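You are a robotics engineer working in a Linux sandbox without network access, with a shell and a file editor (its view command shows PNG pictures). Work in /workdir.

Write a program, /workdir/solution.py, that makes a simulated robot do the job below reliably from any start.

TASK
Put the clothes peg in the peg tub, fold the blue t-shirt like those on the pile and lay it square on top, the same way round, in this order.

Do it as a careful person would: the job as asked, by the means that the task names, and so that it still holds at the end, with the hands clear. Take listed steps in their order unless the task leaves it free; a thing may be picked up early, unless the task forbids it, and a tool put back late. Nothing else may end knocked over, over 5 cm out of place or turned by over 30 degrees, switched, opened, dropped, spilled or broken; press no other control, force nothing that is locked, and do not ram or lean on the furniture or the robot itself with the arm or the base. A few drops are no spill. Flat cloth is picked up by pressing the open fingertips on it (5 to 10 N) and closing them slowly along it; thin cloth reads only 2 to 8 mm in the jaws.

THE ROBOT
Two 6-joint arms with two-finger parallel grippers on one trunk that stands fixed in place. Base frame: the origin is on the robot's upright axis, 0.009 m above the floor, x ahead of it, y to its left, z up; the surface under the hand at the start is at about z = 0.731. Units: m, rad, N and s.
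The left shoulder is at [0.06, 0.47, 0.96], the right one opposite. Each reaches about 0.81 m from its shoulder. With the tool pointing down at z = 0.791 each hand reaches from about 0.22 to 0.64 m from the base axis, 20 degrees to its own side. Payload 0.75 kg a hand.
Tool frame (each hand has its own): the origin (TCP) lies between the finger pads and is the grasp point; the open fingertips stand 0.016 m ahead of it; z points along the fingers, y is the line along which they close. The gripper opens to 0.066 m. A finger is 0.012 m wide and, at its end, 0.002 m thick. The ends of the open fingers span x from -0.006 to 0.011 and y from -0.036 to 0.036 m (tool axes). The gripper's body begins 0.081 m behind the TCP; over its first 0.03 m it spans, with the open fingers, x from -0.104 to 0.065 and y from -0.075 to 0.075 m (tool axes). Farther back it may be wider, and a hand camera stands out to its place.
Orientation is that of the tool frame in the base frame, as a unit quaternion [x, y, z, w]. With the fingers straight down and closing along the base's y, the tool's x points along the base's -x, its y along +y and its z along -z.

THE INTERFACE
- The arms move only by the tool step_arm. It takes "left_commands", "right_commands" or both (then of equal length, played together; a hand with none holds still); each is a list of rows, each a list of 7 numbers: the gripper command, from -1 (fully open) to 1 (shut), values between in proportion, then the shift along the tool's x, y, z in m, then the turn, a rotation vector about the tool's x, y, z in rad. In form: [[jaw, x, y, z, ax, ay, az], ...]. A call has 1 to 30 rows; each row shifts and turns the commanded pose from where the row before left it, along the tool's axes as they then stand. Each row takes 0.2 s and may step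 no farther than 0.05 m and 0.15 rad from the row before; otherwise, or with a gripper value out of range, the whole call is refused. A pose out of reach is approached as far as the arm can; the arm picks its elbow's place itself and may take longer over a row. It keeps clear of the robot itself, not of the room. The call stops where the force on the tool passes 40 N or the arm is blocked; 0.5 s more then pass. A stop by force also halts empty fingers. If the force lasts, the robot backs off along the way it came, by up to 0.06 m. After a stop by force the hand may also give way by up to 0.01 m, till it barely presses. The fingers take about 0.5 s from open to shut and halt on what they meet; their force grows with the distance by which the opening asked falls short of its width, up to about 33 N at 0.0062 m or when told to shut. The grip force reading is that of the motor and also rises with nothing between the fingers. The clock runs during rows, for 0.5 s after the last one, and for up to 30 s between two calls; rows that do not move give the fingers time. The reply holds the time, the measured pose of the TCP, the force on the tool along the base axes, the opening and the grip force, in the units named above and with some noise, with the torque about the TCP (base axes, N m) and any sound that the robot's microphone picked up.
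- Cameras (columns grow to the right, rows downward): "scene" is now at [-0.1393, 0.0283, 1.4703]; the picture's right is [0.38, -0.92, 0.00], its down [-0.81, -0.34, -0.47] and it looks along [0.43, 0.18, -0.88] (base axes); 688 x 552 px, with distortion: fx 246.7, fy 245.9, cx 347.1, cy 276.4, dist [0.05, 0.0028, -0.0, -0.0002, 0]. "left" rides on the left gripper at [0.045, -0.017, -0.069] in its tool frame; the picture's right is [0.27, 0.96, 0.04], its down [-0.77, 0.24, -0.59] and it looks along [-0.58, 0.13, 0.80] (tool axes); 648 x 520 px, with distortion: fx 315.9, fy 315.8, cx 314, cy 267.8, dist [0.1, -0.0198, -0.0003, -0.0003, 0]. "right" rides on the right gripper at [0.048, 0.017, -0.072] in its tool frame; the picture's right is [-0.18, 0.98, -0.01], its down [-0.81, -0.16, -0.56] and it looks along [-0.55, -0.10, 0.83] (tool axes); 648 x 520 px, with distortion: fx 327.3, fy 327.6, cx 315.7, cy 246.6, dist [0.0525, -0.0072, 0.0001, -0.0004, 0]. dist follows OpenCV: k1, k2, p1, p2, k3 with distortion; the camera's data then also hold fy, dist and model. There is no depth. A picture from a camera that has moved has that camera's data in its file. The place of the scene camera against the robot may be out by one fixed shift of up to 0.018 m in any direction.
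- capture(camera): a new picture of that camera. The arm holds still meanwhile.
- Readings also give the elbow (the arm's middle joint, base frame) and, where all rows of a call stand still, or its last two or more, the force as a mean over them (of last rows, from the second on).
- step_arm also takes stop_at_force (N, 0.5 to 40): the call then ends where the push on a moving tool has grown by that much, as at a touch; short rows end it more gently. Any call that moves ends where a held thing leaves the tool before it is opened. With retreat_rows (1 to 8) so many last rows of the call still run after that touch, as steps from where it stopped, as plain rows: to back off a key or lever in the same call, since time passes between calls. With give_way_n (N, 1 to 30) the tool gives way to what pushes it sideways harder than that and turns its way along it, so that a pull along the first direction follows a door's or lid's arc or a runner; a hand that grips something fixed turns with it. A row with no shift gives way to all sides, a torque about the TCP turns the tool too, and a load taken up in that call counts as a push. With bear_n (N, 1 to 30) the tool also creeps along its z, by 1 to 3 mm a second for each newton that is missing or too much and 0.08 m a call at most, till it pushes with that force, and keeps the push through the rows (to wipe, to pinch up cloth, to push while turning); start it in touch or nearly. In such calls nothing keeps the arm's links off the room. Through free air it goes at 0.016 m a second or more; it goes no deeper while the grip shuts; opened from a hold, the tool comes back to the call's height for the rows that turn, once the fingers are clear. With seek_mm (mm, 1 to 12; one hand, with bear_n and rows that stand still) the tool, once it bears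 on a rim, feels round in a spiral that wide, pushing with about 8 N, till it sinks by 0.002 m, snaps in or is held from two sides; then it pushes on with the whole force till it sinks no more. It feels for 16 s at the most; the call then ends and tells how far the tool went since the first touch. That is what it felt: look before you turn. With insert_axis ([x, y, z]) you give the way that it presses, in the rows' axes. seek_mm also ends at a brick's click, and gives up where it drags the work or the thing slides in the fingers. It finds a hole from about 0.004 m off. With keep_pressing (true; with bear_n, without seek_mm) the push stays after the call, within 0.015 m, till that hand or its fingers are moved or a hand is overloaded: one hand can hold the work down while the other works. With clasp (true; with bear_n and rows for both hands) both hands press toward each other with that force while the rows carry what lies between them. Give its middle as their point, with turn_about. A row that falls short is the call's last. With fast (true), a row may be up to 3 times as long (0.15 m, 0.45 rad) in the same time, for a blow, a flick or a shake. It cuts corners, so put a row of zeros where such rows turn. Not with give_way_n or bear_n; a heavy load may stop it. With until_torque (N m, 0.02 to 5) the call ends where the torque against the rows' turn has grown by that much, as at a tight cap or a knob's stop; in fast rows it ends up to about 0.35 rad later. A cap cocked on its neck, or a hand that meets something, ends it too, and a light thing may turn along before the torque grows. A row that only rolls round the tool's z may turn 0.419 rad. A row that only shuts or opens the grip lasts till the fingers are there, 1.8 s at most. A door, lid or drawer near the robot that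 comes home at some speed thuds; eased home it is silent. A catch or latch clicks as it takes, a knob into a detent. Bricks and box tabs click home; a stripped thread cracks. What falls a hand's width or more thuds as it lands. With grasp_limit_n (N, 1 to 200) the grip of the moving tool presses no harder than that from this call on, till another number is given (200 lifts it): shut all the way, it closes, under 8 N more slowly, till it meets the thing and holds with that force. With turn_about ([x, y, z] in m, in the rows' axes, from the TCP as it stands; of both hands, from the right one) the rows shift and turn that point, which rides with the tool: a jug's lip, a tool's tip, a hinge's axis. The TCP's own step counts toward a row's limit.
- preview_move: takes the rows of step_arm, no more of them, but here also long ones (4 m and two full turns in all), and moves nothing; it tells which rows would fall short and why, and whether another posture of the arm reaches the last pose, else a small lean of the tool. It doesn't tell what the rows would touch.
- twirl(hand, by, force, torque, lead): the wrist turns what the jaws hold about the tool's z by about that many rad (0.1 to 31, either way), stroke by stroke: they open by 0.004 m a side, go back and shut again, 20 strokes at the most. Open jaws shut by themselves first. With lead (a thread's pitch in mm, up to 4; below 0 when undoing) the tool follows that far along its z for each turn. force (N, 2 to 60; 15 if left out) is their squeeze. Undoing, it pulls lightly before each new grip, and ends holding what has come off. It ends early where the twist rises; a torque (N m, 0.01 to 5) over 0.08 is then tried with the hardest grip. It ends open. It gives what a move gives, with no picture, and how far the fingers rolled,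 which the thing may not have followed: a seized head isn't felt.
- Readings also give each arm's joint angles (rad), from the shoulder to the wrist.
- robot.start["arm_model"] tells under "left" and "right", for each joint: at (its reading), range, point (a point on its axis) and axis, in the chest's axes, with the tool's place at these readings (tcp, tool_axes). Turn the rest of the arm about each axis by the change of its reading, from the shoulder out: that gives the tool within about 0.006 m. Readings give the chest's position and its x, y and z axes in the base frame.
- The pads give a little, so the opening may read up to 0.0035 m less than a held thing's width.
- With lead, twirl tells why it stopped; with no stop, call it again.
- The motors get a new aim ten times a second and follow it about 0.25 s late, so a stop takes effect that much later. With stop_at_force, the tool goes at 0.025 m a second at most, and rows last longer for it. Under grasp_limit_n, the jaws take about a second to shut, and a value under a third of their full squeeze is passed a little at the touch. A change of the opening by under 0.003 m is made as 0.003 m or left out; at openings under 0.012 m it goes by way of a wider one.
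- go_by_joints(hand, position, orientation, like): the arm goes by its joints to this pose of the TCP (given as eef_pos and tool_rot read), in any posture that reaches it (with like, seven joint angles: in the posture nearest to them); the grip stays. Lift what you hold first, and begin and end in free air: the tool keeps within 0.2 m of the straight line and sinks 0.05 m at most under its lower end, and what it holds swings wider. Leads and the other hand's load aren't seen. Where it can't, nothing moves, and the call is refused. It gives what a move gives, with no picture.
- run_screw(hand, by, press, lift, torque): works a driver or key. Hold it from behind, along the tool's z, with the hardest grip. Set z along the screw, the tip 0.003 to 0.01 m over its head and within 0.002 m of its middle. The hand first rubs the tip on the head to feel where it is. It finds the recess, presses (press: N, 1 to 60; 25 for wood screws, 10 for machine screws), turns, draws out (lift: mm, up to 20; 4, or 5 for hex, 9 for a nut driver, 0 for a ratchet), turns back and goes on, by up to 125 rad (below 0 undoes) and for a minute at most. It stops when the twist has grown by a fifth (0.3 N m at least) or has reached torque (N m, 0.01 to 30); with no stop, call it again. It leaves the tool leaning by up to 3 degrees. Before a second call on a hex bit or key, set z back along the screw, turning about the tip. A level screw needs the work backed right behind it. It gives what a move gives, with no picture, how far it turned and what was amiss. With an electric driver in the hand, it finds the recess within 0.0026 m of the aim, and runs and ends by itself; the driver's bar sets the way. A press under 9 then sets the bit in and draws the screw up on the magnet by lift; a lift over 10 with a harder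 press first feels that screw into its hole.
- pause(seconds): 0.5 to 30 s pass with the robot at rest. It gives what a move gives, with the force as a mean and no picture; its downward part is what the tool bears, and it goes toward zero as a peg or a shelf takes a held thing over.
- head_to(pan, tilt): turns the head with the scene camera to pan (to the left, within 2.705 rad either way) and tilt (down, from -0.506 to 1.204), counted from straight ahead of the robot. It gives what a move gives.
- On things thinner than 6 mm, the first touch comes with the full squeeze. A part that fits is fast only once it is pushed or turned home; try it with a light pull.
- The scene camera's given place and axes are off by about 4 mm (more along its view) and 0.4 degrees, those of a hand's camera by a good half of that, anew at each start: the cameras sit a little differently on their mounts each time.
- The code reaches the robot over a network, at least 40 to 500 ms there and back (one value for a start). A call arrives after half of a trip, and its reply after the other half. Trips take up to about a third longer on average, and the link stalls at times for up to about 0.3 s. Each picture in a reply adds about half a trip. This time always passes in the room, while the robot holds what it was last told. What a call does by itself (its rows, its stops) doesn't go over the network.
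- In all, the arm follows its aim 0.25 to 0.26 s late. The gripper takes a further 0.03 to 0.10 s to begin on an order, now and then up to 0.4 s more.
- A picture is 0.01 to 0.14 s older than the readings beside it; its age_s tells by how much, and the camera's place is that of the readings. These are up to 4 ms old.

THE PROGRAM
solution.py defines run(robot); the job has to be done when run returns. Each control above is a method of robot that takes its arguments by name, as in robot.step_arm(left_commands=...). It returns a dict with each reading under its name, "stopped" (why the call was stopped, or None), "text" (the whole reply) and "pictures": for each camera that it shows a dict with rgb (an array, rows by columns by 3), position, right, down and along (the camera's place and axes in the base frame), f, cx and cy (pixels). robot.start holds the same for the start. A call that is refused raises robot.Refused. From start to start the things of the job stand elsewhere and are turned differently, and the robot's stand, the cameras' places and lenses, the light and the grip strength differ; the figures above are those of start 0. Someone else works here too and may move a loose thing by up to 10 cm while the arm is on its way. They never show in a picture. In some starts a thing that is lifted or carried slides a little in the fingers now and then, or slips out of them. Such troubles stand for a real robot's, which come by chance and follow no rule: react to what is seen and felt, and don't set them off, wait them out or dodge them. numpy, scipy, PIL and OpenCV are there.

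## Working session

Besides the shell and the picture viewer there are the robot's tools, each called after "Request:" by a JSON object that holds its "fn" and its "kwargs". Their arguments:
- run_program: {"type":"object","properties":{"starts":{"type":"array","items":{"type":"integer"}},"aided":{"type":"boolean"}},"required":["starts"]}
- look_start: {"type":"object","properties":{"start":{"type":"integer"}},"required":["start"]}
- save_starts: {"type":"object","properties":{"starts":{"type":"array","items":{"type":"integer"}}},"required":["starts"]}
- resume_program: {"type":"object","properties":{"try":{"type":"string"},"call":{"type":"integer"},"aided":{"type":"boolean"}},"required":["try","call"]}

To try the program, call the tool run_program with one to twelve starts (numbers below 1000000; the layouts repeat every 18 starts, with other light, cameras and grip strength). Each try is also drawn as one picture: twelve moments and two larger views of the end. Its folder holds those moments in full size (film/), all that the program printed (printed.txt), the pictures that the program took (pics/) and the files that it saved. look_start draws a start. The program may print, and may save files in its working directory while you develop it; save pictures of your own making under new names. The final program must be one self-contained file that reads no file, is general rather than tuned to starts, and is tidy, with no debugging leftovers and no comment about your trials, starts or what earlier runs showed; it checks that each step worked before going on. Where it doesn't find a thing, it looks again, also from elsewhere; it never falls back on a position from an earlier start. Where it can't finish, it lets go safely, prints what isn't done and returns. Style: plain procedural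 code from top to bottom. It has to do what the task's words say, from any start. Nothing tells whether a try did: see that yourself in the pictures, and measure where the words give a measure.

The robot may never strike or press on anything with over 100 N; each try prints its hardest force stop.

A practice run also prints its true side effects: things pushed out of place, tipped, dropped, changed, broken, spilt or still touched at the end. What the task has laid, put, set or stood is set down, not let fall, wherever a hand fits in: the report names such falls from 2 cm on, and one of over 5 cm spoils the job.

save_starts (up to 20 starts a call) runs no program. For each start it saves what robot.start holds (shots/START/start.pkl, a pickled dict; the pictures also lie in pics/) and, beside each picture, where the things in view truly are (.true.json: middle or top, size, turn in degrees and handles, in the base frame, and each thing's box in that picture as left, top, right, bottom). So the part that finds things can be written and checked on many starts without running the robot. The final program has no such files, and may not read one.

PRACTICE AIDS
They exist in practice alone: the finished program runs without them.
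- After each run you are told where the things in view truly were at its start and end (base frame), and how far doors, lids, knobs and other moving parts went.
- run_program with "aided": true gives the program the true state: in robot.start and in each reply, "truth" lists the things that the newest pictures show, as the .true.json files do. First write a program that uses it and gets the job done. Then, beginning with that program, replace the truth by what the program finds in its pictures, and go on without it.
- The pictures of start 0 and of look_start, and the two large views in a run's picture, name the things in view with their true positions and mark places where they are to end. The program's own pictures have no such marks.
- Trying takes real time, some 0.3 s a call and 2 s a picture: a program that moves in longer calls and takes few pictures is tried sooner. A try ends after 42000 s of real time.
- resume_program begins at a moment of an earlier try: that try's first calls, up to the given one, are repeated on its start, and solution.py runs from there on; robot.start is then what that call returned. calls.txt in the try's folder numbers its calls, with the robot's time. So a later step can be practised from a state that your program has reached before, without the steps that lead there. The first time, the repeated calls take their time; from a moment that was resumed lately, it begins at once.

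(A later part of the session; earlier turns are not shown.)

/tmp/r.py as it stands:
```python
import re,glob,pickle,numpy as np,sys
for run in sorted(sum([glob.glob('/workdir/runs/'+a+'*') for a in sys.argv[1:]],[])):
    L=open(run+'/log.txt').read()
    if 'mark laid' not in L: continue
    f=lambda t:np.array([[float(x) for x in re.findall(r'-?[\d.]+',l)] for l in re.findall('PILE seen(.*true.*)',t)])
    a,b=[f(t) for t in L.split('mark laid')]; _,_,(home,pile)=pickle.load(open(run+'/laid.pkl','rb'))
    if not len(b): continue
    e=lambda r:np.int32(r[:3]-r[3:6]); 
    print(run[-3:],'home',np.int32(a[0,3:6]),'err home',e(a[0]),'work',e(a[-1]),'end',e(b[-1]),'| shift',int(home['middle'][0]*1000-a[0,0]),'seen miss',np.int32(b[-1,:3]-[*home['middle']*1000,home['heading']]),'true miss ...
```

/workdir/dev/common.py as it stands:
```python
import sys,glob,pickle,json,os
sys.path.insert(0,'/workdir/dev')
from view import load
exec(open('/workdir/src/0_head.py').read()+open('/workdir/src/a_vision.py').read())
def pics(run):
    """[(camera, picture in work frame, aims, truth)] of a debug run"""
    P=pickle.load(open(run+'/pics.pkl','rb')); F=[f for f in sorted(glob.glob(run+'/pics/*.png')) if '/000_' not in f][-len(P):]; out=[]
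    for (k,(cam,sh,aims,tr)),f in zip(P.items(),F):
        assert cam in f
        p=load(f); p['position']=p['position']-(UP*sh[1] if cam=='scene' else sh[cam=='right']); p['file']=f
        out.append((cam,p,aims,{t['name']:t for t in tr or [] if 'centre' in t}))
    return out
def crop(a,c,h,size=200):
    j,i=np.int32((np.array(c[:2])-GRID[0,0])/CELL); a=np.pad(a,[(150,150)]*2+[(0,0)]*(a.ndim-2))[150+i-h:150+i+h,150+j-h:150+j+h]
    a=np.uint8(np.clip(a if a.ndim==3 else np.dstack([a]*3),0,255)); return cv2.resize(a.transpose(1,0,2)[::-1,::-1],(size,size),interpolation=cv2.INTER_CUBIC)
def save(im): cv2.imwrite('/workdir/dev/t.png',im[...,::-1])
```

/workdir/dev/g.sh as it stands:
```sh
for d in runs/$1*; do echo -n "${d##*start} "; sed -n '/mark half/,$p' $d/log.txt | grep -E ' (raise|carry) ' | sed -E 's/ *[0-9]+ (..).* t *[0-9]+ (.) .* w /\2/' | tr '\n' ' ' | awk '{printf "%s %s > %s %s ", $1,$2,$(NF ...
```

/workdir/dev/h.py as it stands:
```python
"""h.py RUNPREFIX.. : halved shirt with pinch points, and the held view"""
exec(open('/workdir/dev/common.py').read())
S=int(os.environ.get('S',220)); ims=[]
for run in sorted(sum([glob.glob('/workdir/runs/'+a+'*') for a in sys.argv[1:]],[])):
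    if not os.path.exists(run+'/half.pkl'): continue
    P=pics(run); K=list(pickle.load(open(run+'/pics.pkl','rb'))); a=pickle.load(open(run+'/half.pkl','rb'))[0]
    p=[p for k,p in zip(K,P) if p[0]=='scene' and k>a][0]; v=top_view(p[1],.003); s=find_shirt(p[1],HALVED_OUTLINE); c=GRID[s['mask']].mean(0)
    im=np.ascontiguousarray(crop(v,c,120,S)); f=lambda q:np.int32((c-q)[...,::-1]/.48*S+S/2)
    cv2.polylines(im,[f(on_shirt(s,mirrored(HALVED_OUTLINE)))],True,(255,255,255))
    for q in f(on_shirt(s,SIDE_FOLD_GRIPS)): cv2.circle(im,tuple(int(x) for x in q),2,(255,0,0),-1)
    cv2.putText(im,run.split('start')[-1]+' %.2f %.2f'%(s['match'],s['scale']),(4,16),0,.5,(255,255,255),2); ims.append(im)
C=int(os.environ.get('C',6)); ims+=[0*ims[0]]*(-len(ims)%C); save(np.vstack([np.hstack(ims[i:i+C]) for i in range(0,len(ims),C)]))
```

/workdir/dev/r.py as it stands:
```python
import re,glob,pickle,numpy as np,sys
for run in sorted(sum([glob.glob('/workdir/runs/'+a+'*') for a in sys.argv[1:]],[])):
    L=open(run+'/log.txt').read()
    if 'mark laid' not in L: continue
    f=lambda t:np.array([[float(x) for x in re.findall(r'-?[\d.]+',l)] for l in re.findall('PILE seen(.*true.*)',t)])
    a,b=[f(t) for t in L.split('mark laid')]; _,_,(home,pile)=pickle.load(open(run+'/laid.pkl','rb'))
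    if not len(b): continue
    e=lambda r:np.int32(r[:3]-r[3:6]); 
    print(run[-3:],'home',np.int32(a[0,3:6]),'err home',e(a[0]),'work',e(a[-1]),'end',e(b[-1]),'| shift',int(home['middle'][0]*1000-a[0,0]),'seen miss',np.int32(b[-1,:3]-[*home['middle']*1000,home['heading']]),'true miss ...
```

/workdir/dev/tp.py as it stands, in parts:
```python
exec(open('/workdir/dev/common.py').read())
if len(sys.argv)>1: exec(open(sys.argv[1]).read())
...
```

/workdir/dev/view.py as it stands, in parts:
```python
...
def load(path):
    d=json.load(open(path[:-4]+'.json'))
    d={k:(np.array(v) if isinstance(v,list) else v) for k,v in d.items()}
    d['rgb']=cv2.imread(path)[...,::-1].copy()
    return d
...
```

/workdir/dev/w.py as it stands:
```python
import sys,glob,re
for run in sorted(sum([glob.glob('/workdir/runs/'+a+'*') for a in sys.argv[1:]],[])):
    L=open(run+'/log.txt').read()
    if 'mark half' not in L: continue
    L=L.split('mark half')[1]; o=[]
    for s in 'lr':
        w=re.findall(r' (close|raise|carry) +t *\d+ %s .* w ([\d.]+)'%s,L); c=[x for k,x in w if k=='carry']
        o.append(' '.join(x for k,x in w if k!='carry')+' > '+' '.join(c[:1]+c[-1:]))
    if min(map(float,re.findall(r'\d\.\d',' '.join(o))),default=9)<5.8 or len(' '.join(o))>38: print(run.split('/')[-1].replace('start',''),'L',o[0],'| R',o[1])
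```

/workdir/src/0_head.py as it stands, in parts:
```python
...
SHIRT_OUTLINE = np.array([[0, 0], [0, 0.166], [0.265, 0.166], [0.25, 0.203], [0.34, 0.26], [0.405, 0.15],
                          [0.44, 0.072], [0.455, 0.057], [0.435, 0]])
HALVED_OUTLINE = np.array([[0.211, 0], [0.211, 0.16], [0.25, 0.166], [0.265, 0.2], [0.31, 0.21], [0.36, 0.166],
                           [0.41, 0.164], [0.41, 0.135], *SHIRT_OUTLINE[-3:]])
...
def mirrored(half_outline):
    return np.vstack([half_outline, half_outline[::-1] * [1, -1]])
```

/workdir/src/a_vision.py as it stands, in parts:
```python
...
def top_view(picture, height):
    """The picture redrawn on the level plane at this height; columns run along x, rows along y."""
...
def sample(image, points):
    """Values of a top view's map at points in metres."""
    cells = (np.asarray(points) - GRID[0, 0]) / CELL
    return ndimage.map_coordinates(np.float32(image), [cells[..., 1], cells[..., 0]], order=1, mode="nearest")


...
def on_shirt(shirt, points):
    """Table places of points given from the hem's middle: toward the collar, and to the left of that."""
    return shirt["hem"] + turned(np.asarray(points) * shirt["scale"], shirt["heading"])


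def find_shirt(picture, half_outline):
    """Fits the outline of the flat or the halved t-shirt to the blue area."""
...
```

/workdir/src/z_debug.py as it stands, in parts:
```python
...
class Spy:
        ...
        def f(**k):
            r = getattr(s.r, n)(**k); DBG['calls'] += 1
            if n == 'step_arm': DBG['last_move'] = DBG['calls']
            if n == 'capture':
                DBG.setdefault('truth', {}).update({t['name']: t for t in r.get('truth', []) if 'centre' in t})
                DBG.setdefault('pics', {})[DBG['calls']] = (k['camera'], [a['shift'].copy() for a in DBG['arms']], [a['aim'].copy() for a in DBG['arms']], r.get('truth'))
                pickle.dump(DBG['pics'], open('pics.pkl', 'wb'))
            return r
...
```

Request:
{"fn": "run_program", "kwargs": {"starts": [380,383,384,385,386,387,388,389,390,391,392,393], "aided": true}}

```text
start 380: the program ran to its end; ended at 366 s after 219 calls; force stops 0; side effects: none; picture: runs/033_start380/film.png
truly, at the start (base frame, m): clothes peg middle [0.546, -0.133, 0.743], turned 3.0 degrees; peg tub top [0.541, 0.366, 0.739], turned -102.0 degrees; blue t-shirt middle [0.437, 0.065, 0.737], its own corners (two of the hem, then the upper outer ends) [[0.673, -0.096, 0.737], [0.666, 0.237, 0.737], [0.318, 0.315, 0.738], [0.328, -0.189, 0.738]], the middle of its top edge [0.235, 0.061, 0.737], 100% lying open; peg tub middle [0.541, 0.366, 0.754], turned -102.0 degrees; oil bottle middle [0.385, 0.476, 0.79], turned -104.0 degrees; vinegar bottle middle [0.465, 0.481, 0.79], turned -73.0 degrees; shaker cap middle [0.246, 0.43, 0.745], turned -131.0 degrees; folded yellow t-shirt middle [0.37, -0.349, 0.766], turned -97.0 degrees; folded white t-shirt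 middle [0.368, -0.351, 0.745], turned -100.0 degrees; red cap middle [0.538, 0.557, 0.746], turned -97.0 degrees; cruet stand middle [0.378, 0.609, 0.809], turned -89.0 degrees; shaker cap middle [0.224, 0.555, 0.745], turned -72.0 degrees
truly, at the end (base frame, m): clothes peg middle [0.536, 0.362, 0.747], turned 172.0 degrees; peg tub top [0.544, 0.366, 0.739], turned -102.0 degrees; blue t-shirt middle [0.367, -0.364, 0.789], its own corners (two of the hem, then the upper outer ends) [[0.466, -0.357, 0.779], [0.443, -0.418, 0.78], [0.442, -0.361, 0.781], [0.37, -0.4, 0.786]], the middle of its top edge [0.479, -0.398, 0.778], 30% lying open; vinegar bottle middle [0.465, 0.481, 0.79], turned -73.0 degrees; red cap middle [0.538, 0.557, 0.746], turned -97.0 degrees; peg tub middle [0.544, 0.366, 0.754], turned -102.0 degrees; cruet leaflet middle [0.734, 0.712, 0.867], turned -89.0 degrees

start 383: the program ran to its end; ended at 384 s after 218 calls; force stops 0; side effects: none; picture: runs/033_start383/film.png
truly, at the start (base frame, m): clothes peg middle [0.441, -0.191, 0.742], turned -42.0 degrees; peg tub top [0.654, 0.258, 0.737], turned -93.0 degrees; blue t-shirt middle [0.434, 0.04, 0.737], its own corners (two of the hem, then the upper outer ends) [[0.646, -0.152, 0.735], [0.675, 0.18, 0.736], [0.337, 0.294, 0.736], [0.269, -0.148, 0.735]], the middle of its top edge [0.285, 0.085, 0.745], 95% lying open; vinegar bottle middle [0.472, 0.387, 0.786], turned -61.0 degrees; oil bottle middle [0.375, 0.422, 0.786], turned -102.0 degrees; shaker cap middle [0.262, 0.411, 0.743], turned -105.0 degrees; peg tub middle [0.654, 0.258, 0.752], turned -93.0 degrees; folded yellow t-shirt middle [0.377, -0.36, 0.765], turned -99.0 degrees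; shaker cap middle [0.267, 0.51, 0.743], turned -81.0 degrees; folded white t-shirt middle [0.375, -0.361, 0.744], turned -101.0 degrees; red cap middle [0.557, 0.5, 0.744], turned -35.0 degrees
truly, at the end (base frame, m): clothes peg middle [0.646, 0.261, 0.746], turned -180.0 degrees; peg tub top [0.656, 0.258, 0.737], turned -93.0 degrees; blue t-shirt middle [0.369, -0.364, 0.79], its own corners (two of the hem, then the upper outer ends) [[0.443, -0.366, 0.784], [0.439, -0.397, 0.794], [0.419, -0.329, 0.776], [0.388, -0.406, 0.793]], the middle of its top edge [0.485, -0.405, 0.777], 28% lying open

start 384: the program ran to its end; ended at 350 s after 224 calls; force stops 0; side effects: none; picture: runs/033_start384/film.png
truly, at the start (base frame, m): clothes peg middle [0.554, -0.206, 0.743], turned 8.0 degrees; peg tub top [0.588, 0.268, 0.738], turned -111.0 degrees; blue t-shirt middle [0.446, 0.021, 0.736], its own corners (two of the hem, then the upper outer ends) [[0.664, -0.163, 0.736], [0.689, 0.169, 0.736], [0.35, 0.281, 0.737], [0.312, -0.222, 0.737]], the middle of its top edge [0.243, 0.036, 0.736], 100% lying open; oil bottle middle [0.403, 0.398, 0.788], turned -90.0 degrees; vinegar bottle middle [0.507, 0.378, 0.788], turned -96.0 degrees; shaker cap middle [0.282, 0.401, 0.744], turned -75.0 degrees; peg tub middle [0.588, 0.268, 0.754], turned -111.0 degrees; folded yellow t-shirt middle [0.366, -0.365, 0.765], turned -94.0 degrees; folded white t-shirt middle [0.365, -0.362, 0.744], turned -97.0 degrees; red cap middle [0.531, 0.445, 0.745], turned -39.0 degrees; shaker cap middle [0.3, 0.518, 0.744], turned -109.0 degrees; pepper shaker middle [0.326, 0.576, 0.761], turned -94.0 degrees
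truly, at the end (base frame, m): clothes peg middle [0.591, 0.28, 0.747], turned 167.0 degrees; peg tub top [0.591, 0.272, 0.738], turned -109.0 degrees; blue t-shirt middle [0.382, -0.375, 0.79], its own corners (two of the hem, then the upper outer ends) [[0.477, -0.361, 0.777], [0.463, -0.419, 0.777], [0.453, -0.358, 0.777], [0.396, -0.411, 0.786]], the middle of its top edge [0.492, -0.399, 0.775], 29% lying open; vinegar bottle middle [0.507, 0.378, 0.788], turned -96.0 degrees; peg tub middle [0.591, 0.272, 0.754], turned -109.0 degrees

start 385: the program ran to its end; ended at 283 s after 182 calls; force stops 0; side effects: none; picture: runs/033_start385/film.png
truly, at the start (base frame, m): clothes peg middle [0.531, -0.106, 0.747], turned -3.0 degrees; peg tub top [0.492, 0.349, 0.743], turned -72.0 degrees; blue t-shirt middle [0.413, 0.095, 0.741], its own corners (two of the hem, then the upper outer ends) [[0.656, -0.054, 0.74], [0.632, 0.278, 0.741], [0.28, 0.339, 0.742], [0.317, -0.165, 0.742]], the middle of its top edge [0.211, 0.081, 0.74], 100% lying open; peg tub middle [0.492, 0.349, 0.758], turned -72.0 degrees; oil bottle middle [0.293, 0.474, 0.795], turned -75.0 degrees; vinegar bottle middle [0.393, 0.504, 0.795], turned -79.0 degrees; folded yellow t-shirt middle [0.49, -0.296, 0.77], turned -76.0 degrees; folded white t-shirt middle [0.489, -0.287, 0.749], turned -79.0 degrees; shaker cap middle [0.236, 0.525, 0.749], turned -75.0 degrees; red cap middle [0.494, 0.567, 0.75], turned -41.0 degrees; cruet stand middle [0.33, 0.63, 0.814], turned -76.0 degrees
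truly, at the end (base frame, m): clothes peg middle [0.487, 0.347, 0.751], turned -164.0 degrees; peg tub top [0.492, 0.349, 0.743], turned -72.0 degrees; blue t-shirt middle [0.487, -0.298, 0.794], its own corners (two of the hem, then the upper outer ends) [[0.575, -0.243, 0.781], [0.579, -0.295, 0.782], [0.526, -0.265, 0.781], [0.509, -0.322, 0.79]], the middle of its top edge [0.598, -0.278, 0.784], 29% lying open; vinegar bottle middle [0.393, 0.504, 0.795], turned -79.0 degrees; peg tub middle [0.492, 0.349, 0.758], turned -72.0 degrees; folded yellow t-shirt middle [0.494, -0.291, 0.77], turned -80.0 degrees; folded white t-shirt middle [0.496, -0.285, 0.749], turned -80.0 degrees; cruet leaflet middle [0.676, 0.756, 0.877], turned -86.0 degrees

start 386: the program ran to its end; ended at 319 s after 205 calls; force stops 0; side effects: none; picture: runs/033_start386/film.png
truly, at the start (base frame, m): clothes peg middle [0.557, -0.214, 0.743], turned 4.0 degrees; peg tub top [0.546, 0.357, 0.74], turned -119.0 degrees; blue t-shirt middle [0.423, 0.035, 0.739], its own corners (two of the hem, then the upper outer ends) [[0.647, -0.137, 0.737], [0.655, 0.195, 0.737], [0.308, 0.286, 0.738], [0.38, -0.118, 0.762]], the middle of its top edge [0.223, 0.033, 0.737], 98% lying open; oil bottle middle [0.353, 0.422, 0.786], turned -133.0 degrees; folded yellow t-shirt middle [0.329, -0.361, 0.767], turned -86.0 degrees; vinegar bottle middle [0.444, 0.428, 0.786], turned -67.0 degrees; peg tub middle [0.546, 0.357, 0.756], turned -119.0 degrees; folded white t-shirt middle [0.33, -0.355, 0.745], turned -89.0 degrees; shaker cap middle [0.234, 0.447, 0.744], turned -44.0 degrees; red cap middle [0.491, 0.47, 0.746], turned -111.0 degrees; shaker cap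 middle [0.244, 0.534, 0.744], turned -78.0 degrees
truly, at the end (base frame, m): clothes peg middle [0.547, 0.358, 0.747], turned 151.0 degrees; peg tub top [0.547, 0.357, 0.74], turned -119.0 degrees; blue t-shirt middle [0.321, -0.366, 0.79], its own corners (two of the hem, then the upper outer ends) [[0.406, -0.325, 0.778], [0.4, -0.357, 0.785], [0.365, -0.332, 0.778], [0.34, -0.385, 0.79]], the middle of its top edge [0.439, -0.379, 0.779], 28% lying open; red cap middle [0.491, 0.47, 0.746], turned -111.0 degrees; peg tub middle [0.547, 0.357, 0.756], turned -119.0 degrees; cruet leaflet middle [0.747, 0.667, 0.865], turned -92.0 degrees

start 387: the program ran to its end; ended at 365 s after 221 calls; force stops 0; side effects: none; picture: runs/033_start387/film.png
truly, at the start (base frame, m): clothes peg middle [0.447, -0.157, 0.743], turned 21.0 degrees; peg tub top [0.397, 0.354, 0.738], turned -85.0 degrees; blue t-shirt middle [0.411, 0.063, 0.737], its own corners (two of the hem, then the upper outer ends) [[0.641, -0.106, 0.736], [0.636, 0.227, 0.737], [0.288, 0.306, 0.736], [0.382, -0.036, 0.765]], the middle of its top edge [0.207, 0.051, 0.736], 96% lying open; peg tub middle [0.397, 0.354, 0.755], turned -85.0 degrees; folded yellow t-shirt middle [0.429, -0.324, 0.766], turned -92.0 degrees; oil bottle middle [0.346, 0.473, 0.786], turned -85.0 degrees; vinegar bottle middle [0.437, 0.467, 0.786], turned -110.0 degrees; folded white t-shirt middle [0.427, -0.324, 0.744], turned -94.0 degrees
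truly, at the end (base frame, m): clothes peg middle [0.397, 0.354, 0.747], turned -176.0 degrees; peg tub top [0.397, 0.354, 0.738], turned -85.0 degrees; blue t-shirt middle [0.432, -0.326, 0.791], its own corners (two of the hem, then the upper outer ends) [[0.516, -0.302, 0.778], [0.516, -0.333, 0.786], [0.471, -0.307, 0.777], [0.452, -0.363, 0.801]], the middle of its top edge [0.549, -0.341, 0.779], 28% lying open; oil bottle middle [0.346, 0.473, 0.786], turned -85.0 degrees; vinegar bottle middle [0.437, 0.467, 0.786], turned -110.0 degrees; peg tub middle [0.397, 0.354, 0.755], turned -85.0 degrees; folded yellow t-shirt middle [0.444, -0.32, 0.766], turned -93.0 degrees; folded white t-shirt middle [0.439, -0.321, 0.744], turned -94.0 degrees; cruet leaflet middle [0.699, 0.704, 0.869], turned -88.0 degrees

start 388: the program ran to its end; ended at 365 s after 245 calls; force stops 0; side effects: none; picture: runs/033_start388/film.png
truly, at the start (base frame, m): clothes peg middle [0.481, -0.145, 0.749], turned -36.0 degrees; peg tub top [0.57, 0.334, 0.745], turned -81.0 degrees; blue t-shirt middle [0.435, 0.069, 0.744], its own corners (two of the hem, then the upper outer ends) [[0.66, -0.109, 0.743], [0.671, 0.224, 0.743], [0.327, 0.32, 0.743], [0.313, -0.063, 0.762]], the middle of its top edge [0.233, 0.069, 0.743], 100% lying open; oil bottle middle [0.34, 0.419, 0.797], turned -100.0 degrees; folded yellow t-shirt middle [0.45, -0.346, 0.772], turned -89.0 degrees; folded white t-shirt middle [0.448, -0.342, 0.751], turned -92.0 degrees; shaker cap middle [0.254, 0.444, 0.751], turned -135.0 degrees; peg tub middle [0.57, 0.334, 0.761], turned -81.0 degrees; vinegar bottle middle [0.465, 0.495, 0.797], turned -93.0 degrees
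truly, at the end (base frame, m): clothes peg middle [0.567, 0.336, 0.753], turned -171.0 degrees; peg tub top [0.57, 0.334, 0.745], turned -81.0 degrees; blue t-shirt middle [0.423, -0.342, 0.796], its own corners (two of the hem, then the upper outer ends) [[0.513, -0.321, 0.784], [0.486, -0.351, 0.788], [0.446, -0.306, 0.783], [0.473, -0.225, 0.751]], the middle of its top edge [0.546, -0.352, 0.784], 30% lying open; vinegar bottle middle [0.465, 0.495, 0.797], turned -93.0 degrees; folded yellow t-shirt middle [0.438, -0.339, 0.772], turned -86.0 degrees; folded white t-shirt middle [0.438, -0.334, 0.751], turned -87.0 degrees; red cap middle [0.541, 0.61, 0.752], turned -121.0 degrees; peg tub middle [0.57, 0.334, 0.761], turned -81.0 degrees
Not done: folding the t-shirt neatly onto the pile (the folded t-shirt does not lie square on the pile).

start 389: the program ran to its end; ended at 399 s after 213 calls; force stops 0; side effects: none; picture: runs/033_start389/film.png
truly, at the start (base frame, m): clothes peg middle [0.557, -0.247, 0.756], turned -19.0 degrees; peg tub top [0.514, 0.291, 0.752], turned -111.0 degrees; blue t-shirt middle [0.417, -0.033, 0.751], its own corners (two of the hem, then the upper outer ends) [[0.638, -0.214, 0.75], [0.568, -0.014, 0.775], [0.324, 0.23, 0.751], [0.287, -0.273, 0.75]], the middle of its top edge [0.218, -0.015, 0.75], 99% lying open; folded yellow t-shirt middle [0.383, -0.418, 0.779], turned -74.0 degrees; folded white t-shirt middle [0.381, -0.414, 0.758], turned -76.0 degrees; oil bottle middle [0.366, 0.344, 0.804], turned -129.0 degrees; peg tub middle [0.514, 0.291, 0.769], turned -111.0 degrees; vinegar bottle middle [0.442, 0.38, 0.804], turned -94.0 degrees; shaker cap middle [0.251, 0.384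, 0.758], turned -48.0 degrees; red cap middle [0.514, 0.405, 0.759], turned -51.0 degrees; shaker cap middle [0.292, 0.463, 0.758], turned -94.0 degrees
truly, at the end (base frame, m): clothes peg middle [0.515, 0.295, 0.76], turned 163.0 degrees; peg tub top [0.516, 0.291, 0.752], turned -111.0 degrees; blue t-shirt middle [0.379, -0.419, 0.804], its own corners (two of the hem, then the upper outer ends) [[0.452, -0.393, 0.791], [0.465, -0.421, 0.792], [0.412, -0.379, 0.791], [0.401, -0.458, 0.8]], the middle of its top edge [0.488, -0.397, 0.791], 27% lying open; vinegar bottle middle [0.442, 0.38, 0.804], turned -94.0 degrees; red cap middle [0.514, 0.405, 0.759], turned -51.0 degrees; peg tub middle [0.516, 0.291, 0.769], turned -111.0 degrees; cruet leaflet middle [0.776, 0.586, 0.876], turned -94.0 degrees

start 390: the program ran to its end; ended at 301 s after 177 calls; force stops 0; side effects: none; picture: runs/033_start390/film.png
truly, at the start (base frame, m): clothes peg middle [0.462, -0.138, 0.746], turned 12.0 degrees; peg tub top [0.472, 0.372, 0.742], turned -57.0 degrees; blue t-shirt middle [0.41, 0.064, 0.74], its own corners (two of the hem, then the upper outer ends) [[0.65, -0.091, 0.74], [0.634, 0.242, 0.74], [0.284, 0.311, 0.741], [0.308, -0.193, 0.741]], the middle of its top edge [0.208, 0.055, 0.74], 100% lying open; peg tub middle [0.472, 0.372, 0.759], turned -57.0 degrees; oil bottle middle [0.323, 0.46, 0.788], turned -103.0 degrees; vinegar bottle middle [0.427, 0.47, 0.788], turned -69.0 degrees; folded yellow t-shirt middle [0.421, -0.323, 0.769], turned -84.0 degrees; folded white t-shirt middle [0.421, -0.318, 0.748], turned -87.0 degrees
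truly, at the end (base frame, m): clothes peg middle [0.476, 0.38, 0.75], turned -146.0 degrees; peg tub top [0.473, 0.372, 0.742], turned -58.0 degrees; blue t-shirt middle [0.413, -0.327, 0.795], its own corners (two of the hem, then the upper outer ends) [[0.485, -0.297, 0.787], [0.45, -0.3, 0.785], [0.459, -0.303, 0.782], [0.451, -0.356, 0.798]], the middle of its top edge [0.537, -0.323, 0.786], 31% lying open; vinegar bottle middle [0.427, 0.47, 0.788], turned -69.0 degrees; cruet stand middle [0.321, 0.615, 0.805], turned -97.0 degrees; red cap middle [0.464, 0.592, 0.748], turned -126.0 degrees; peg tub middle [0.473, 0.372, 0.759], turned -58.0 degrees; folded yellow t-shirt middle [0.425, -0.32, 0.769], turned -87.0 degrees; folded white t-shirt middle [0.426, -0.319, 0.748], turned -88.0 degrees; green cap middle [0.468, 0.702, 0.748], turned -85.0 degrees; cruet leaflet middle [0.69, 0.718, 0.863], turned -87.0 degrees

start 391: the program ran to its end; ended at 300 s after 213 calls; force stops 0; side effects: none; picture: runs/033_start391/film.png
truly, at the start (base frame, m): clothes peg middle [0.55, -0.178, 0.745], turned 5.0 degrees; peg tub top [0.456, 0.372, 0.741], turned -84.0 degrees; blue t-shirt middle [0.416, 0.059, 0.74], its own corners (two of the hem, then the upper outer ends) [[0.646, -0.106, 0.739], [0.584, 0.095, 0.75], [0.311, 0.314, 0.738], [0.298, -0.189, 0.74]], the middle of its top edge [0.214, 0.065, 0.739], 100% lying open; peg tub middle [0.456, 0.372, 0.758], turned -84.0 degrees; oil bottle middle [0.356, 0.449, 0.787], turned -129.0 degrees; vinegar bottle middle [0.455, 0.49, 0.787], turned -81.0 degrees; shaker cap middle [0.241, 0.462, 0.746], turned -35.0 degrees; folded yellow t-shirt middle [0.339, -0.333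, 0.768], turned -94.0 degrees; folded white t-shirt middle [0.338, -0.333, 0.747], turned -97.0 degrees; shaker cap middle [0.239, 0.55, 0.746], turned -109.0 degrees
truly, at the end (base frame, m): clothes peg middle [0.45, 0.376, 0.75], turned -171.0 degrees; peg tub top [0.457, 0.372, 0.741], turned -84.0 degrees; blue t-shirt middle [0.354, -0.344, 0.792], its own corners (two of the hem, then the upper outer ends) [[0.429, -0.334, 0.783], [0.425, -0.391, 0.784], [0.424, -0.313, 0.78], [0.373, -0.382, 0.796]], the middle of its top edge [0.464, -0.377, 0.778], 29% lying open; oil bottle middle [0.356, 0.449, 0.787], turned -129.0 degrees; vinegar bottle middle [0.455, 0.49, 0.787], turned -81.0 degrees; cruet stand middle [0.372, 0.607, 0.803], turned -91.0 degrees; peg tub middle [0.457, 0.372, 0.758], turned -84.0 degrees; cruet leaflet middle [0.732, 0.698, 0.873], turned -91.0 degrees

start 392: the program ran to its end; ended at 347 s after 205 calls; force stops 0; side effects: none; picture: runs/033_start392/film.png
truly, at the start (base frame, m): clothes peg middle [0.481, -0.272, 0.752], turned -9.0 degrees; peg tub top [0.555, 0.27, 0.747], turned -105.0 degrees; blue t-shirt middle [0.423, -0.048, 0.747], its own corners (two of the hem, then the upper outer ends) [[0.635, -0.234, 0.745], [0.67, 0.098, 0.745], [0.299, 0.167, 0.745], [0.28, -0.279, 0.746]], the middle of its top edge [0.228, -0.018, 0.745], 98% lying open; oil bottle middle [0.366, 0.331, 0.798], turned -41.0 degrees; folded yellow t-shirt middle [0.315, -0.41, 0.775], turned -106.0 degrees; folded white t-shirt middle [0.313, -0.411, 0.753], turned -108.0 degrees; shaker cap middle [0.289, 0.361, 0.753], turned -102.0 degrees; peg tub middle [0.555, 0.27, 0.763], turned -105.0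 degrees; vinegar bottle middle [0.528, 0.374, 0.798], turned -111.0 degrees; shaker cap middle [0.314, 0.466, 0.753], turned -110.0 degrees
truly, at the end (base frame, m): clothes peg middle [0.558, 0.275, 0.756], turned 169.0 degrees; peg tub top [0.556, 0.27, 0.747], turned -105.0 degrees; blue t-shirt middle [0.325, -0.418, 0.798], its own corners (two of the hem, then the upper outer ends) [[0.397, -0.429, 0.789], [0.387, -0.464, 0.788], [0.374, -0.398, 0.786], [0.358, -0.455, 0.798]], the middle of its top edge [0.43, -0.481, 0.786], 29% lying open; cruet stand middle [0.435, 0.504, 0.816], turned -96.0 degrees; vinegar bottle middle [0.528, 0.374, 0.798], turned -111.0 degrees; red cap middle [0.576, 0.422, 0.754], turned -44.0 degrees; peg tub middle [0.556, 0.27, 0.763], turned -105.0 degrees

start 393: the program ran to its end; ended at 367 s after 205 calls; force stops 0; side effects: none; picture: runs/033_start393/film.png
truly, at the start (base frame, m): clothes peg middle [0.478, -0.207, 0.741], turned -40.0 degrees; peg tub top [0.655, 0.264, 0.737], turned -119.0 degrees; blue t-shirt middle [0.417, 0.033, 0.737], its own corners (two of the hem, then the upper outer ends) [[0.633, -0.156, 0.735], [0.662, 0.176, 0.736], [0.323, 0.289, 0.735], [0.266, -0.108, 0.759]], the middle of its top edge [0.216, 0.044, 0.735], 100% lying open; oil bottle middle [0.345, 0.395, 0.789], turned -69.0 degrees; vinegar bottle middle [0.493, 0.453, 0.789], turned -141.0 degrees; shaker cap middle [0.245, 0.452, 0.743], turned -61.0 degrees; peg tub middle [0.655, 0.264, 0.753], turned -119.0 degrees; folded yellow t-shirt middle [0.344, -0.365, 0.765], turned -91.0 degrees; shaker cap middle [0.294, 0.525, 0.743], turned -95.0 degrees; folded white t-shirt middle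 [0.345, -0.361, 0.743], turned -94.0 degrees
truly, at the end (base frame, m): clothes peg middle [0.65, 0.269, 0.745], turned 153.0 degrees; peg tub top [0.655, 0.264, 0.737], turned -119.0 degrees; blue t-shirt middle [0.351, -0.365, 0.788], its own corners (two of the hem, then the upper outer ends) [[0.427, -0.306, 0.777], [0.435, -0.37, 0.782], [0.432, -0.329, 0.778], [0.369, -0.366, 0.792]], the middle of its top edge [0.471, -0.376, 0.77], 31% lying open
```

```bash
cd /workdir; S=250 python3 dev/m.py 033; python3 dev/w.py 033; grep '!' runs/033*/log.txt | cut -c1-170 | head; python3 dev/r.py 033 | sed -E 's/ home.*\| / /'
```

```text
380 R [ -91 -102 -109] L [89 90 85] N [-109 -104 -107] F [105  96 105] pr [-40 -13] fill 91 top 50 neck [105, -10] +++
383 R [-84 -94 -96] L [85 83 80] N [-120 -112 -112] F [108 104 106] pr [-36 -19] fill 91 top 38 neck [112, -21] +--
384 R [ -83  -96 -103] L [85 94 97] N [-91 -96 -99] F [121 118 115] pr [-11 -10] fill 92 top 44 neck [113, 5] -+-
385 R [ -95  -99 -101] L [83 90 90] N [-104 -104 -106] F [109  99 112] pr [-39 -16] fill 92 top 44 neck [104, -6] --+
386 R [-83 -93 -93] L [85 89 87] N [-107 -103 -101] F [105 100  95] pr [-33 -16] fill 89 top 41 neck [109, -20] ++-
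387 R [-72 -85 -99] L [90 90 84] N [-123 -110 -116] F [107 108 103] pr [-31 -18] fill 88 top 38 neck [106, -17] +-+
388 R [ -94  -97 -100] L [ 79 129  88] N [-126 -109 -101] F [ 99 100 107] pr [-39  -5] fill 79 top 52 neck [108, -20] -++
389 R [-81 -95 -98] L [92 93 88] N [-104 -105 -106] F [108  95  97] pr [-37   0] fill 89 top 43 neck [99, -4] ---
390 R [-113 -107  -87] L [87 92 91] N [-116 -113 -117] F [130 123 107] pr [-31  -6] fill 87 top 52 neck [111, -9] +++
391 R [ -89 -101 -106] L [78 85 88] N [-103 -102 -103] F [110 103 105] pr [-25 -20] fill 88 top 44 neck [114, -15] +--
392 R [ -85  -96 -104] L [82 88 89] N [-128 -118 -108] F [102 102 104] pr [-34 -11] fill 88 top 38 neck [113, -23] -+-
393 R [ -78  -97 -110] L [99 99 89] N [-102 -103  -99] F [126 113 135] pr [-18 -20] fill 90 top 43 neck [124, -13] --+
mean [ -87  -97 -101   86   93   88 -111 -107 -106  111  105  108  -31  -13
   88   44] 
sd   [10  5  6  6 11  4 11  6  6  9  8 10  9  6  3  5]
033_383 L 6.7 6.7 > 6.4 6.4 | R 4.6 4.6 > 4.1 4.1
033_384 L 6.8 6.8 > 6.8 6.5 | R 4.6 4.6 > 4.2 3.8
033_385 L 6.2 6.0 > 6.0 6.0 | R 4.6 4.4 > 4.4 3.9
033_386 L 8.1 7.8 > 7.5 7.5 | R 6.4 6.1 > 6.1 4.6
033_389 L 7.4 6.7 > 6.7 6.6 | R 6.8 6.4 > 6.1 4.7
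033_391 L 6.2 6.2 > 6.0 5.0 | R 6.2 6.0 > 6.0 5.0
033_392 L 6.2 6.2 > 6.2 5.1 | R 4.3 4.3 > 4.1 3.8
033_393 L 6.7 6.7 > 6.7 6.4 | R 6.4 6.1 > 4.9 3.8
runs/033_start387/log.txt:    ! drawn in right [0.258 0.287 0.29  0.    0.    0.   ]
runs/033_start387/log.txt:    ! drawn in right [0.258 0.287 0.29  0.    0.    0.   ]
380 shift 0 seen miss [ 8 -2 -6] true miss [ 11  -7 -10] white [-2  1  3] 3
383 shift 0 seen miss [ 4  0 -3] true miss [ 4  1 -3] white [ 0 -5  2] 3
384 shift 0 seen miss [ 14  -5 -12] true miss [ 15  -9 -12] white [-1 -7  3] 3
385 shift 0 seen miss [ 3  4 -3] true miss [ 4  5 -4] white [ 3 -3  3] 3
386 shift 0 seen miss [-1  0  0] true miss [ 0  0 -2] white [ 0 -5  3] 3
387 shift 0 seen miss [12  4  0] true miss [15  4 -1] white [-3 -1  1] 4
388 shift 0 seen miss [-14   4   4] true miss [-12   7   3] white [2 1 2] 5
389 shift 0 seen miss [ 3  3 -4] true miss [ 8  1 -3] white [ 2 -1  2] 3
390 shift 0 seen miss [ 6  0 -4] true miss [ 4  3 -3] white [ 1 -4  2] 3
391 shift 0 seen miss [16 -2 -9] true miss [17 -2 -9] white [-2 -4  3] 3
392 shift 11 seen miss [ 6 -5 -8] true miss [21 -4 -7] white [-1  1  1] 3
393 shift 0 seen miss [-1  4  2] true miss [2 2 1] white [2 0 2] 3
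```

View /workdir/dev/t.png

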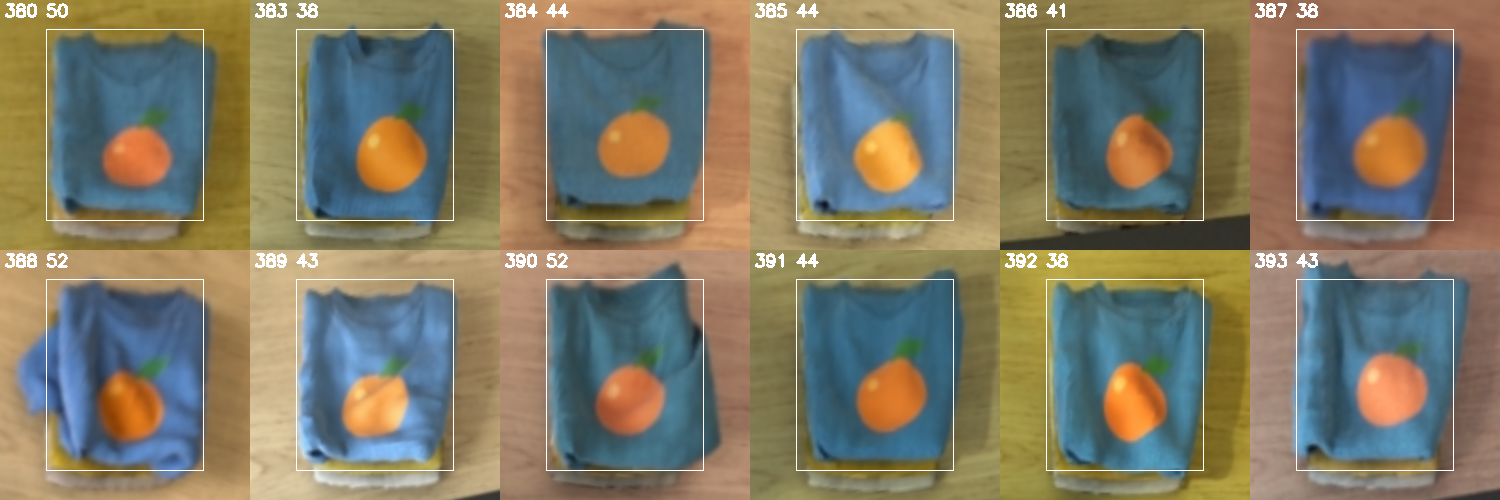

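```bash
cd /workdir; S=230 python3 dev/h.py 033; bash dev/g.sh 033 | grep -E '^(388|390)'; ls runs/033_start388/film
```

```text
388 l7.7 r7.0 > l7.7 r6.6 6/0 11/4 14/8 16/9 17/11 17/11 18/10 
390 l6.3 r6.9 > l6.1 r6.7 6/3 9/5 12/10 13/13 13/14 13/11 14/16 
00_0s.png
01_28s.png
02_57s.png
03_82s.png
04_99s.png
05_146s.png
06_195s.png
07_234s.png
08_282s.png
09_309s.png
10_358s.png
11_365s.png
```

View /workdir/dev/t.png

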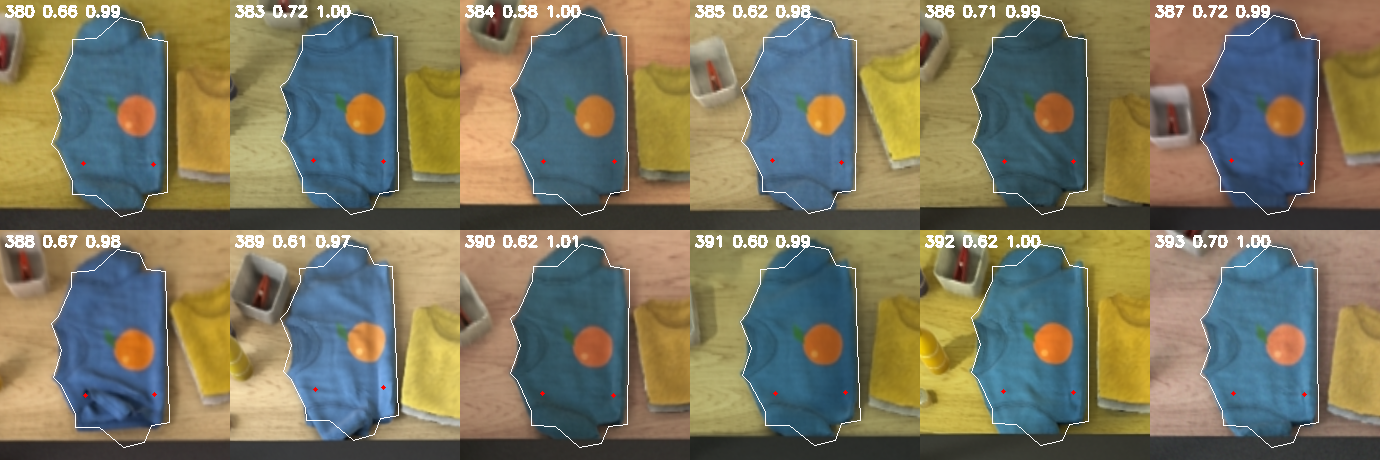

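```bash
cd /workdir; python3 -c "
import cv2
a=cv2.imread('runs/033_start380/film.png'); print(a.shape); print(cv2.imread('runs/033_start380/film/00_0s.png').shape); h=a.shape[0]; cv2.imwrite('dev/t.png',a[int(h*.55):])"; ls runs/033_start380
```

```text
(1000, 1280, 3)
(400, 640, 3)
calls.txt
film
film.png
half.pkl
laid.pkl
log.txt
peg.pkl
pics
pics.pkl
printed.txt
solution.py
```

View /workdir/dev/t.png

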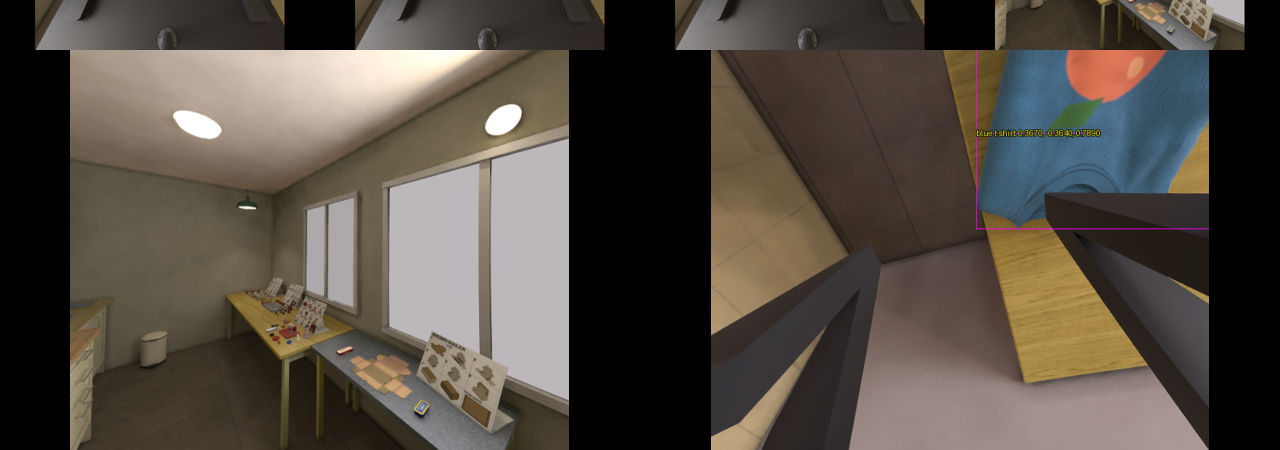

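```bash
cd /workdir; for r in 033_start388 031_start370 031_start352; do sed -n '/^shirt/,/mark half/p' runs/$r/log.txt | grep -E ' (close) ' | cut -c1-100; done; cat > /tmp/t.py <<'EOF'
exec(open('/workdir/dev/common.py').read())
ims=[];S=250
for run in '033_start388 033_start387 033_start386 033_start393 032_start378 032_start381 032_start379 033_start383 033_start389 032_start376 032_start377 033_start391'.split():
    P=[p for p in pics('/workdir/runs/'+run) if p[0]=='scene']; p=P[0]; v=top_view(p[1],.003); s=find_shirt(p[1],SHIRT_OUTLINE); c=on_shirt(s,(.23,0))
    im=np.ascontiguousarray(crop(v,c,140,S)); f=lambda q:np.int32((c-q)[...,::-1]/.56*S+S/2)
    cv2.polylines(im,[f(on_shirt(s,mirrored(SHIRT_OUTLINE)))],True,(255,255,255))
    for q in f(on_shirt(s,[(.205+a,b) for a in(-.0225,.0225) for b in(-.14,.14)])): cv2.circle(im,tuple(int(x) for x in q),1,(255,0,0),-1)
    cv2.putText(im,run[-3:]+' L%d'%(int(run[-3:])%18),(4,16),0,.5,(255,255,255),2); ims.append(im)
save(np.vstack([np.hstack(ims[:6]),np.hstack(ims[6:])]))
EOF
python3 /tmp/t.py
```

```text
 87 close  t109 l [466, 208, 0] e [0, -3, -2] ln1 Fz 7.8 mx0.03 w 7.1
 87 close  t109 r [463, -65, -1] e [3, 3, 2] ln3 Fz 12.0 mx-0.06 w 3.4
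 76 close  t122 l [464, 203, 0] e [-1, -1, -2] ln1 Fz 8.5 mx-0.09 w 3.5
 76 close  t122 r [455, -76, 0] e [-3, 0, -2] ln4 Fz 7.4 mx0.01 w 3.0
 78 close  t107 l [462, 204, 0] e [0, -2, -2] ln1 Fz 7.7 mx-0.07 w 6.7
 78 close  t107 r [456, -71, 0] e [0, 3, 1] ln3 Fz 7.6 mx0.02 w 7.2
```

View /workdir/dev/t.png

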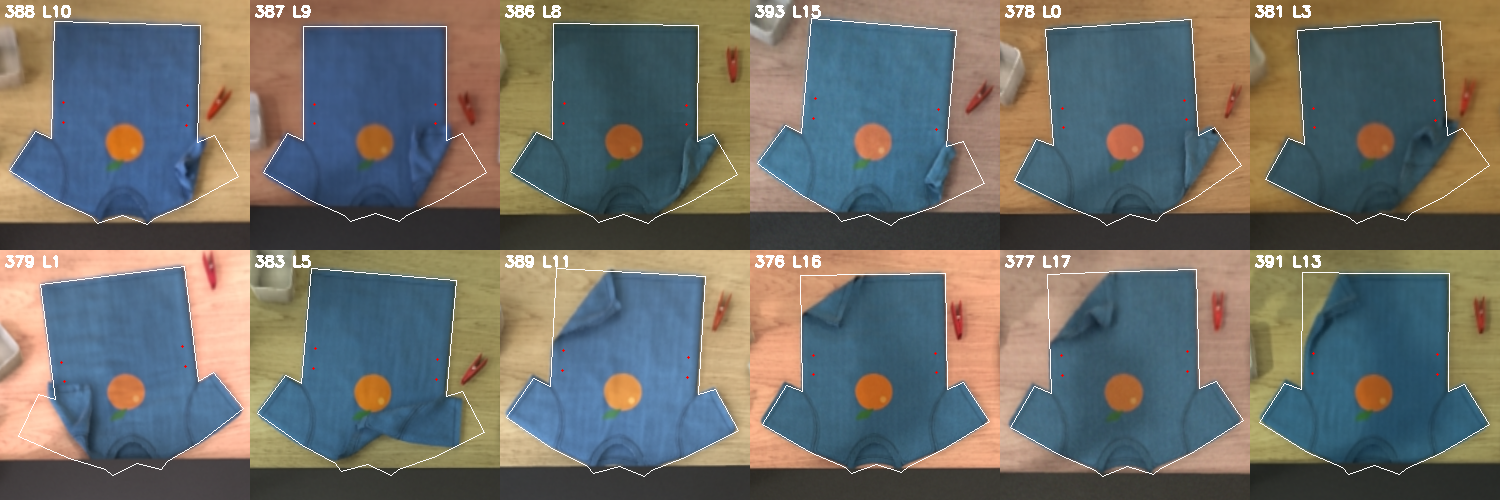

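```bash
cd /workdir; cat > /tmp/t.py <<'EOF'
exec(open('/workdir/dev/common.py').read())
A=[]
for run in sorted(glob.glob('/workdir/runs/02[4-9]*')+glob.glob('/workdir/runs/03*')):
    if not os.path.exists(run+'/half.pkl'): continue
    P=pics(run); K=list(pickle.load(open(run+'/pics.pkl','rb'))); a=pickle.load(open(run+'/half.pkl','rb'))[0]
    p=[p for k,p in zip(K,P) if p[0]=='scene' and k>a][0]; v=top_view(p[1],.003); s=find_shirt(p[1],HALVED_OUTLINE)
    if not s: continue
    pts=np.array([(a,b) for a in np.arange(.27,.35,.005) for b in (.178,.182,.186)])
    g=np.stack(np.meshgrid(np.arange(.46,.19,-.002),np.arange(.02,.24,.002)),-1); im=np.uint8(np.clip(np.dstack([sample(v[...,c],on_shirt(s,g)) for c in range(3)]),0,255))
    cv2.putText(im,run[-3:]+' L%d'%(int(run[-3:])%18),(2,12),0,.4,(255,255,255),1)
    A.append((sample(s['mask'],on_shirt(s,pts)).mean().round(2),sample(s['mask'],on_shirt(s,pts*[1,-1])).mean().round(2),run[-3:],im))
A.sort(key=lambda a:a[0]); print(len(A),[(float(a[0]),a[2]) for a in A[:10]]); 
save(np.vstack([np.hstack([a[3] for a in A[i:i+10]]) for i in (0,10)]))
EOF
python3 /tmp/t.py
```

```text
101 [(0.0, '234'), (0.0, '388'), (0.009999999776482582, '356'), (0.10000000149011612, '240'), (0.11999999731779099, '235'), (0.11999999731779099, '307'), (0.4699999988079071, '311'), (0.47999998927116394, '334'), (0.5, '342'), (0.5099999904632568, '246')]
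```

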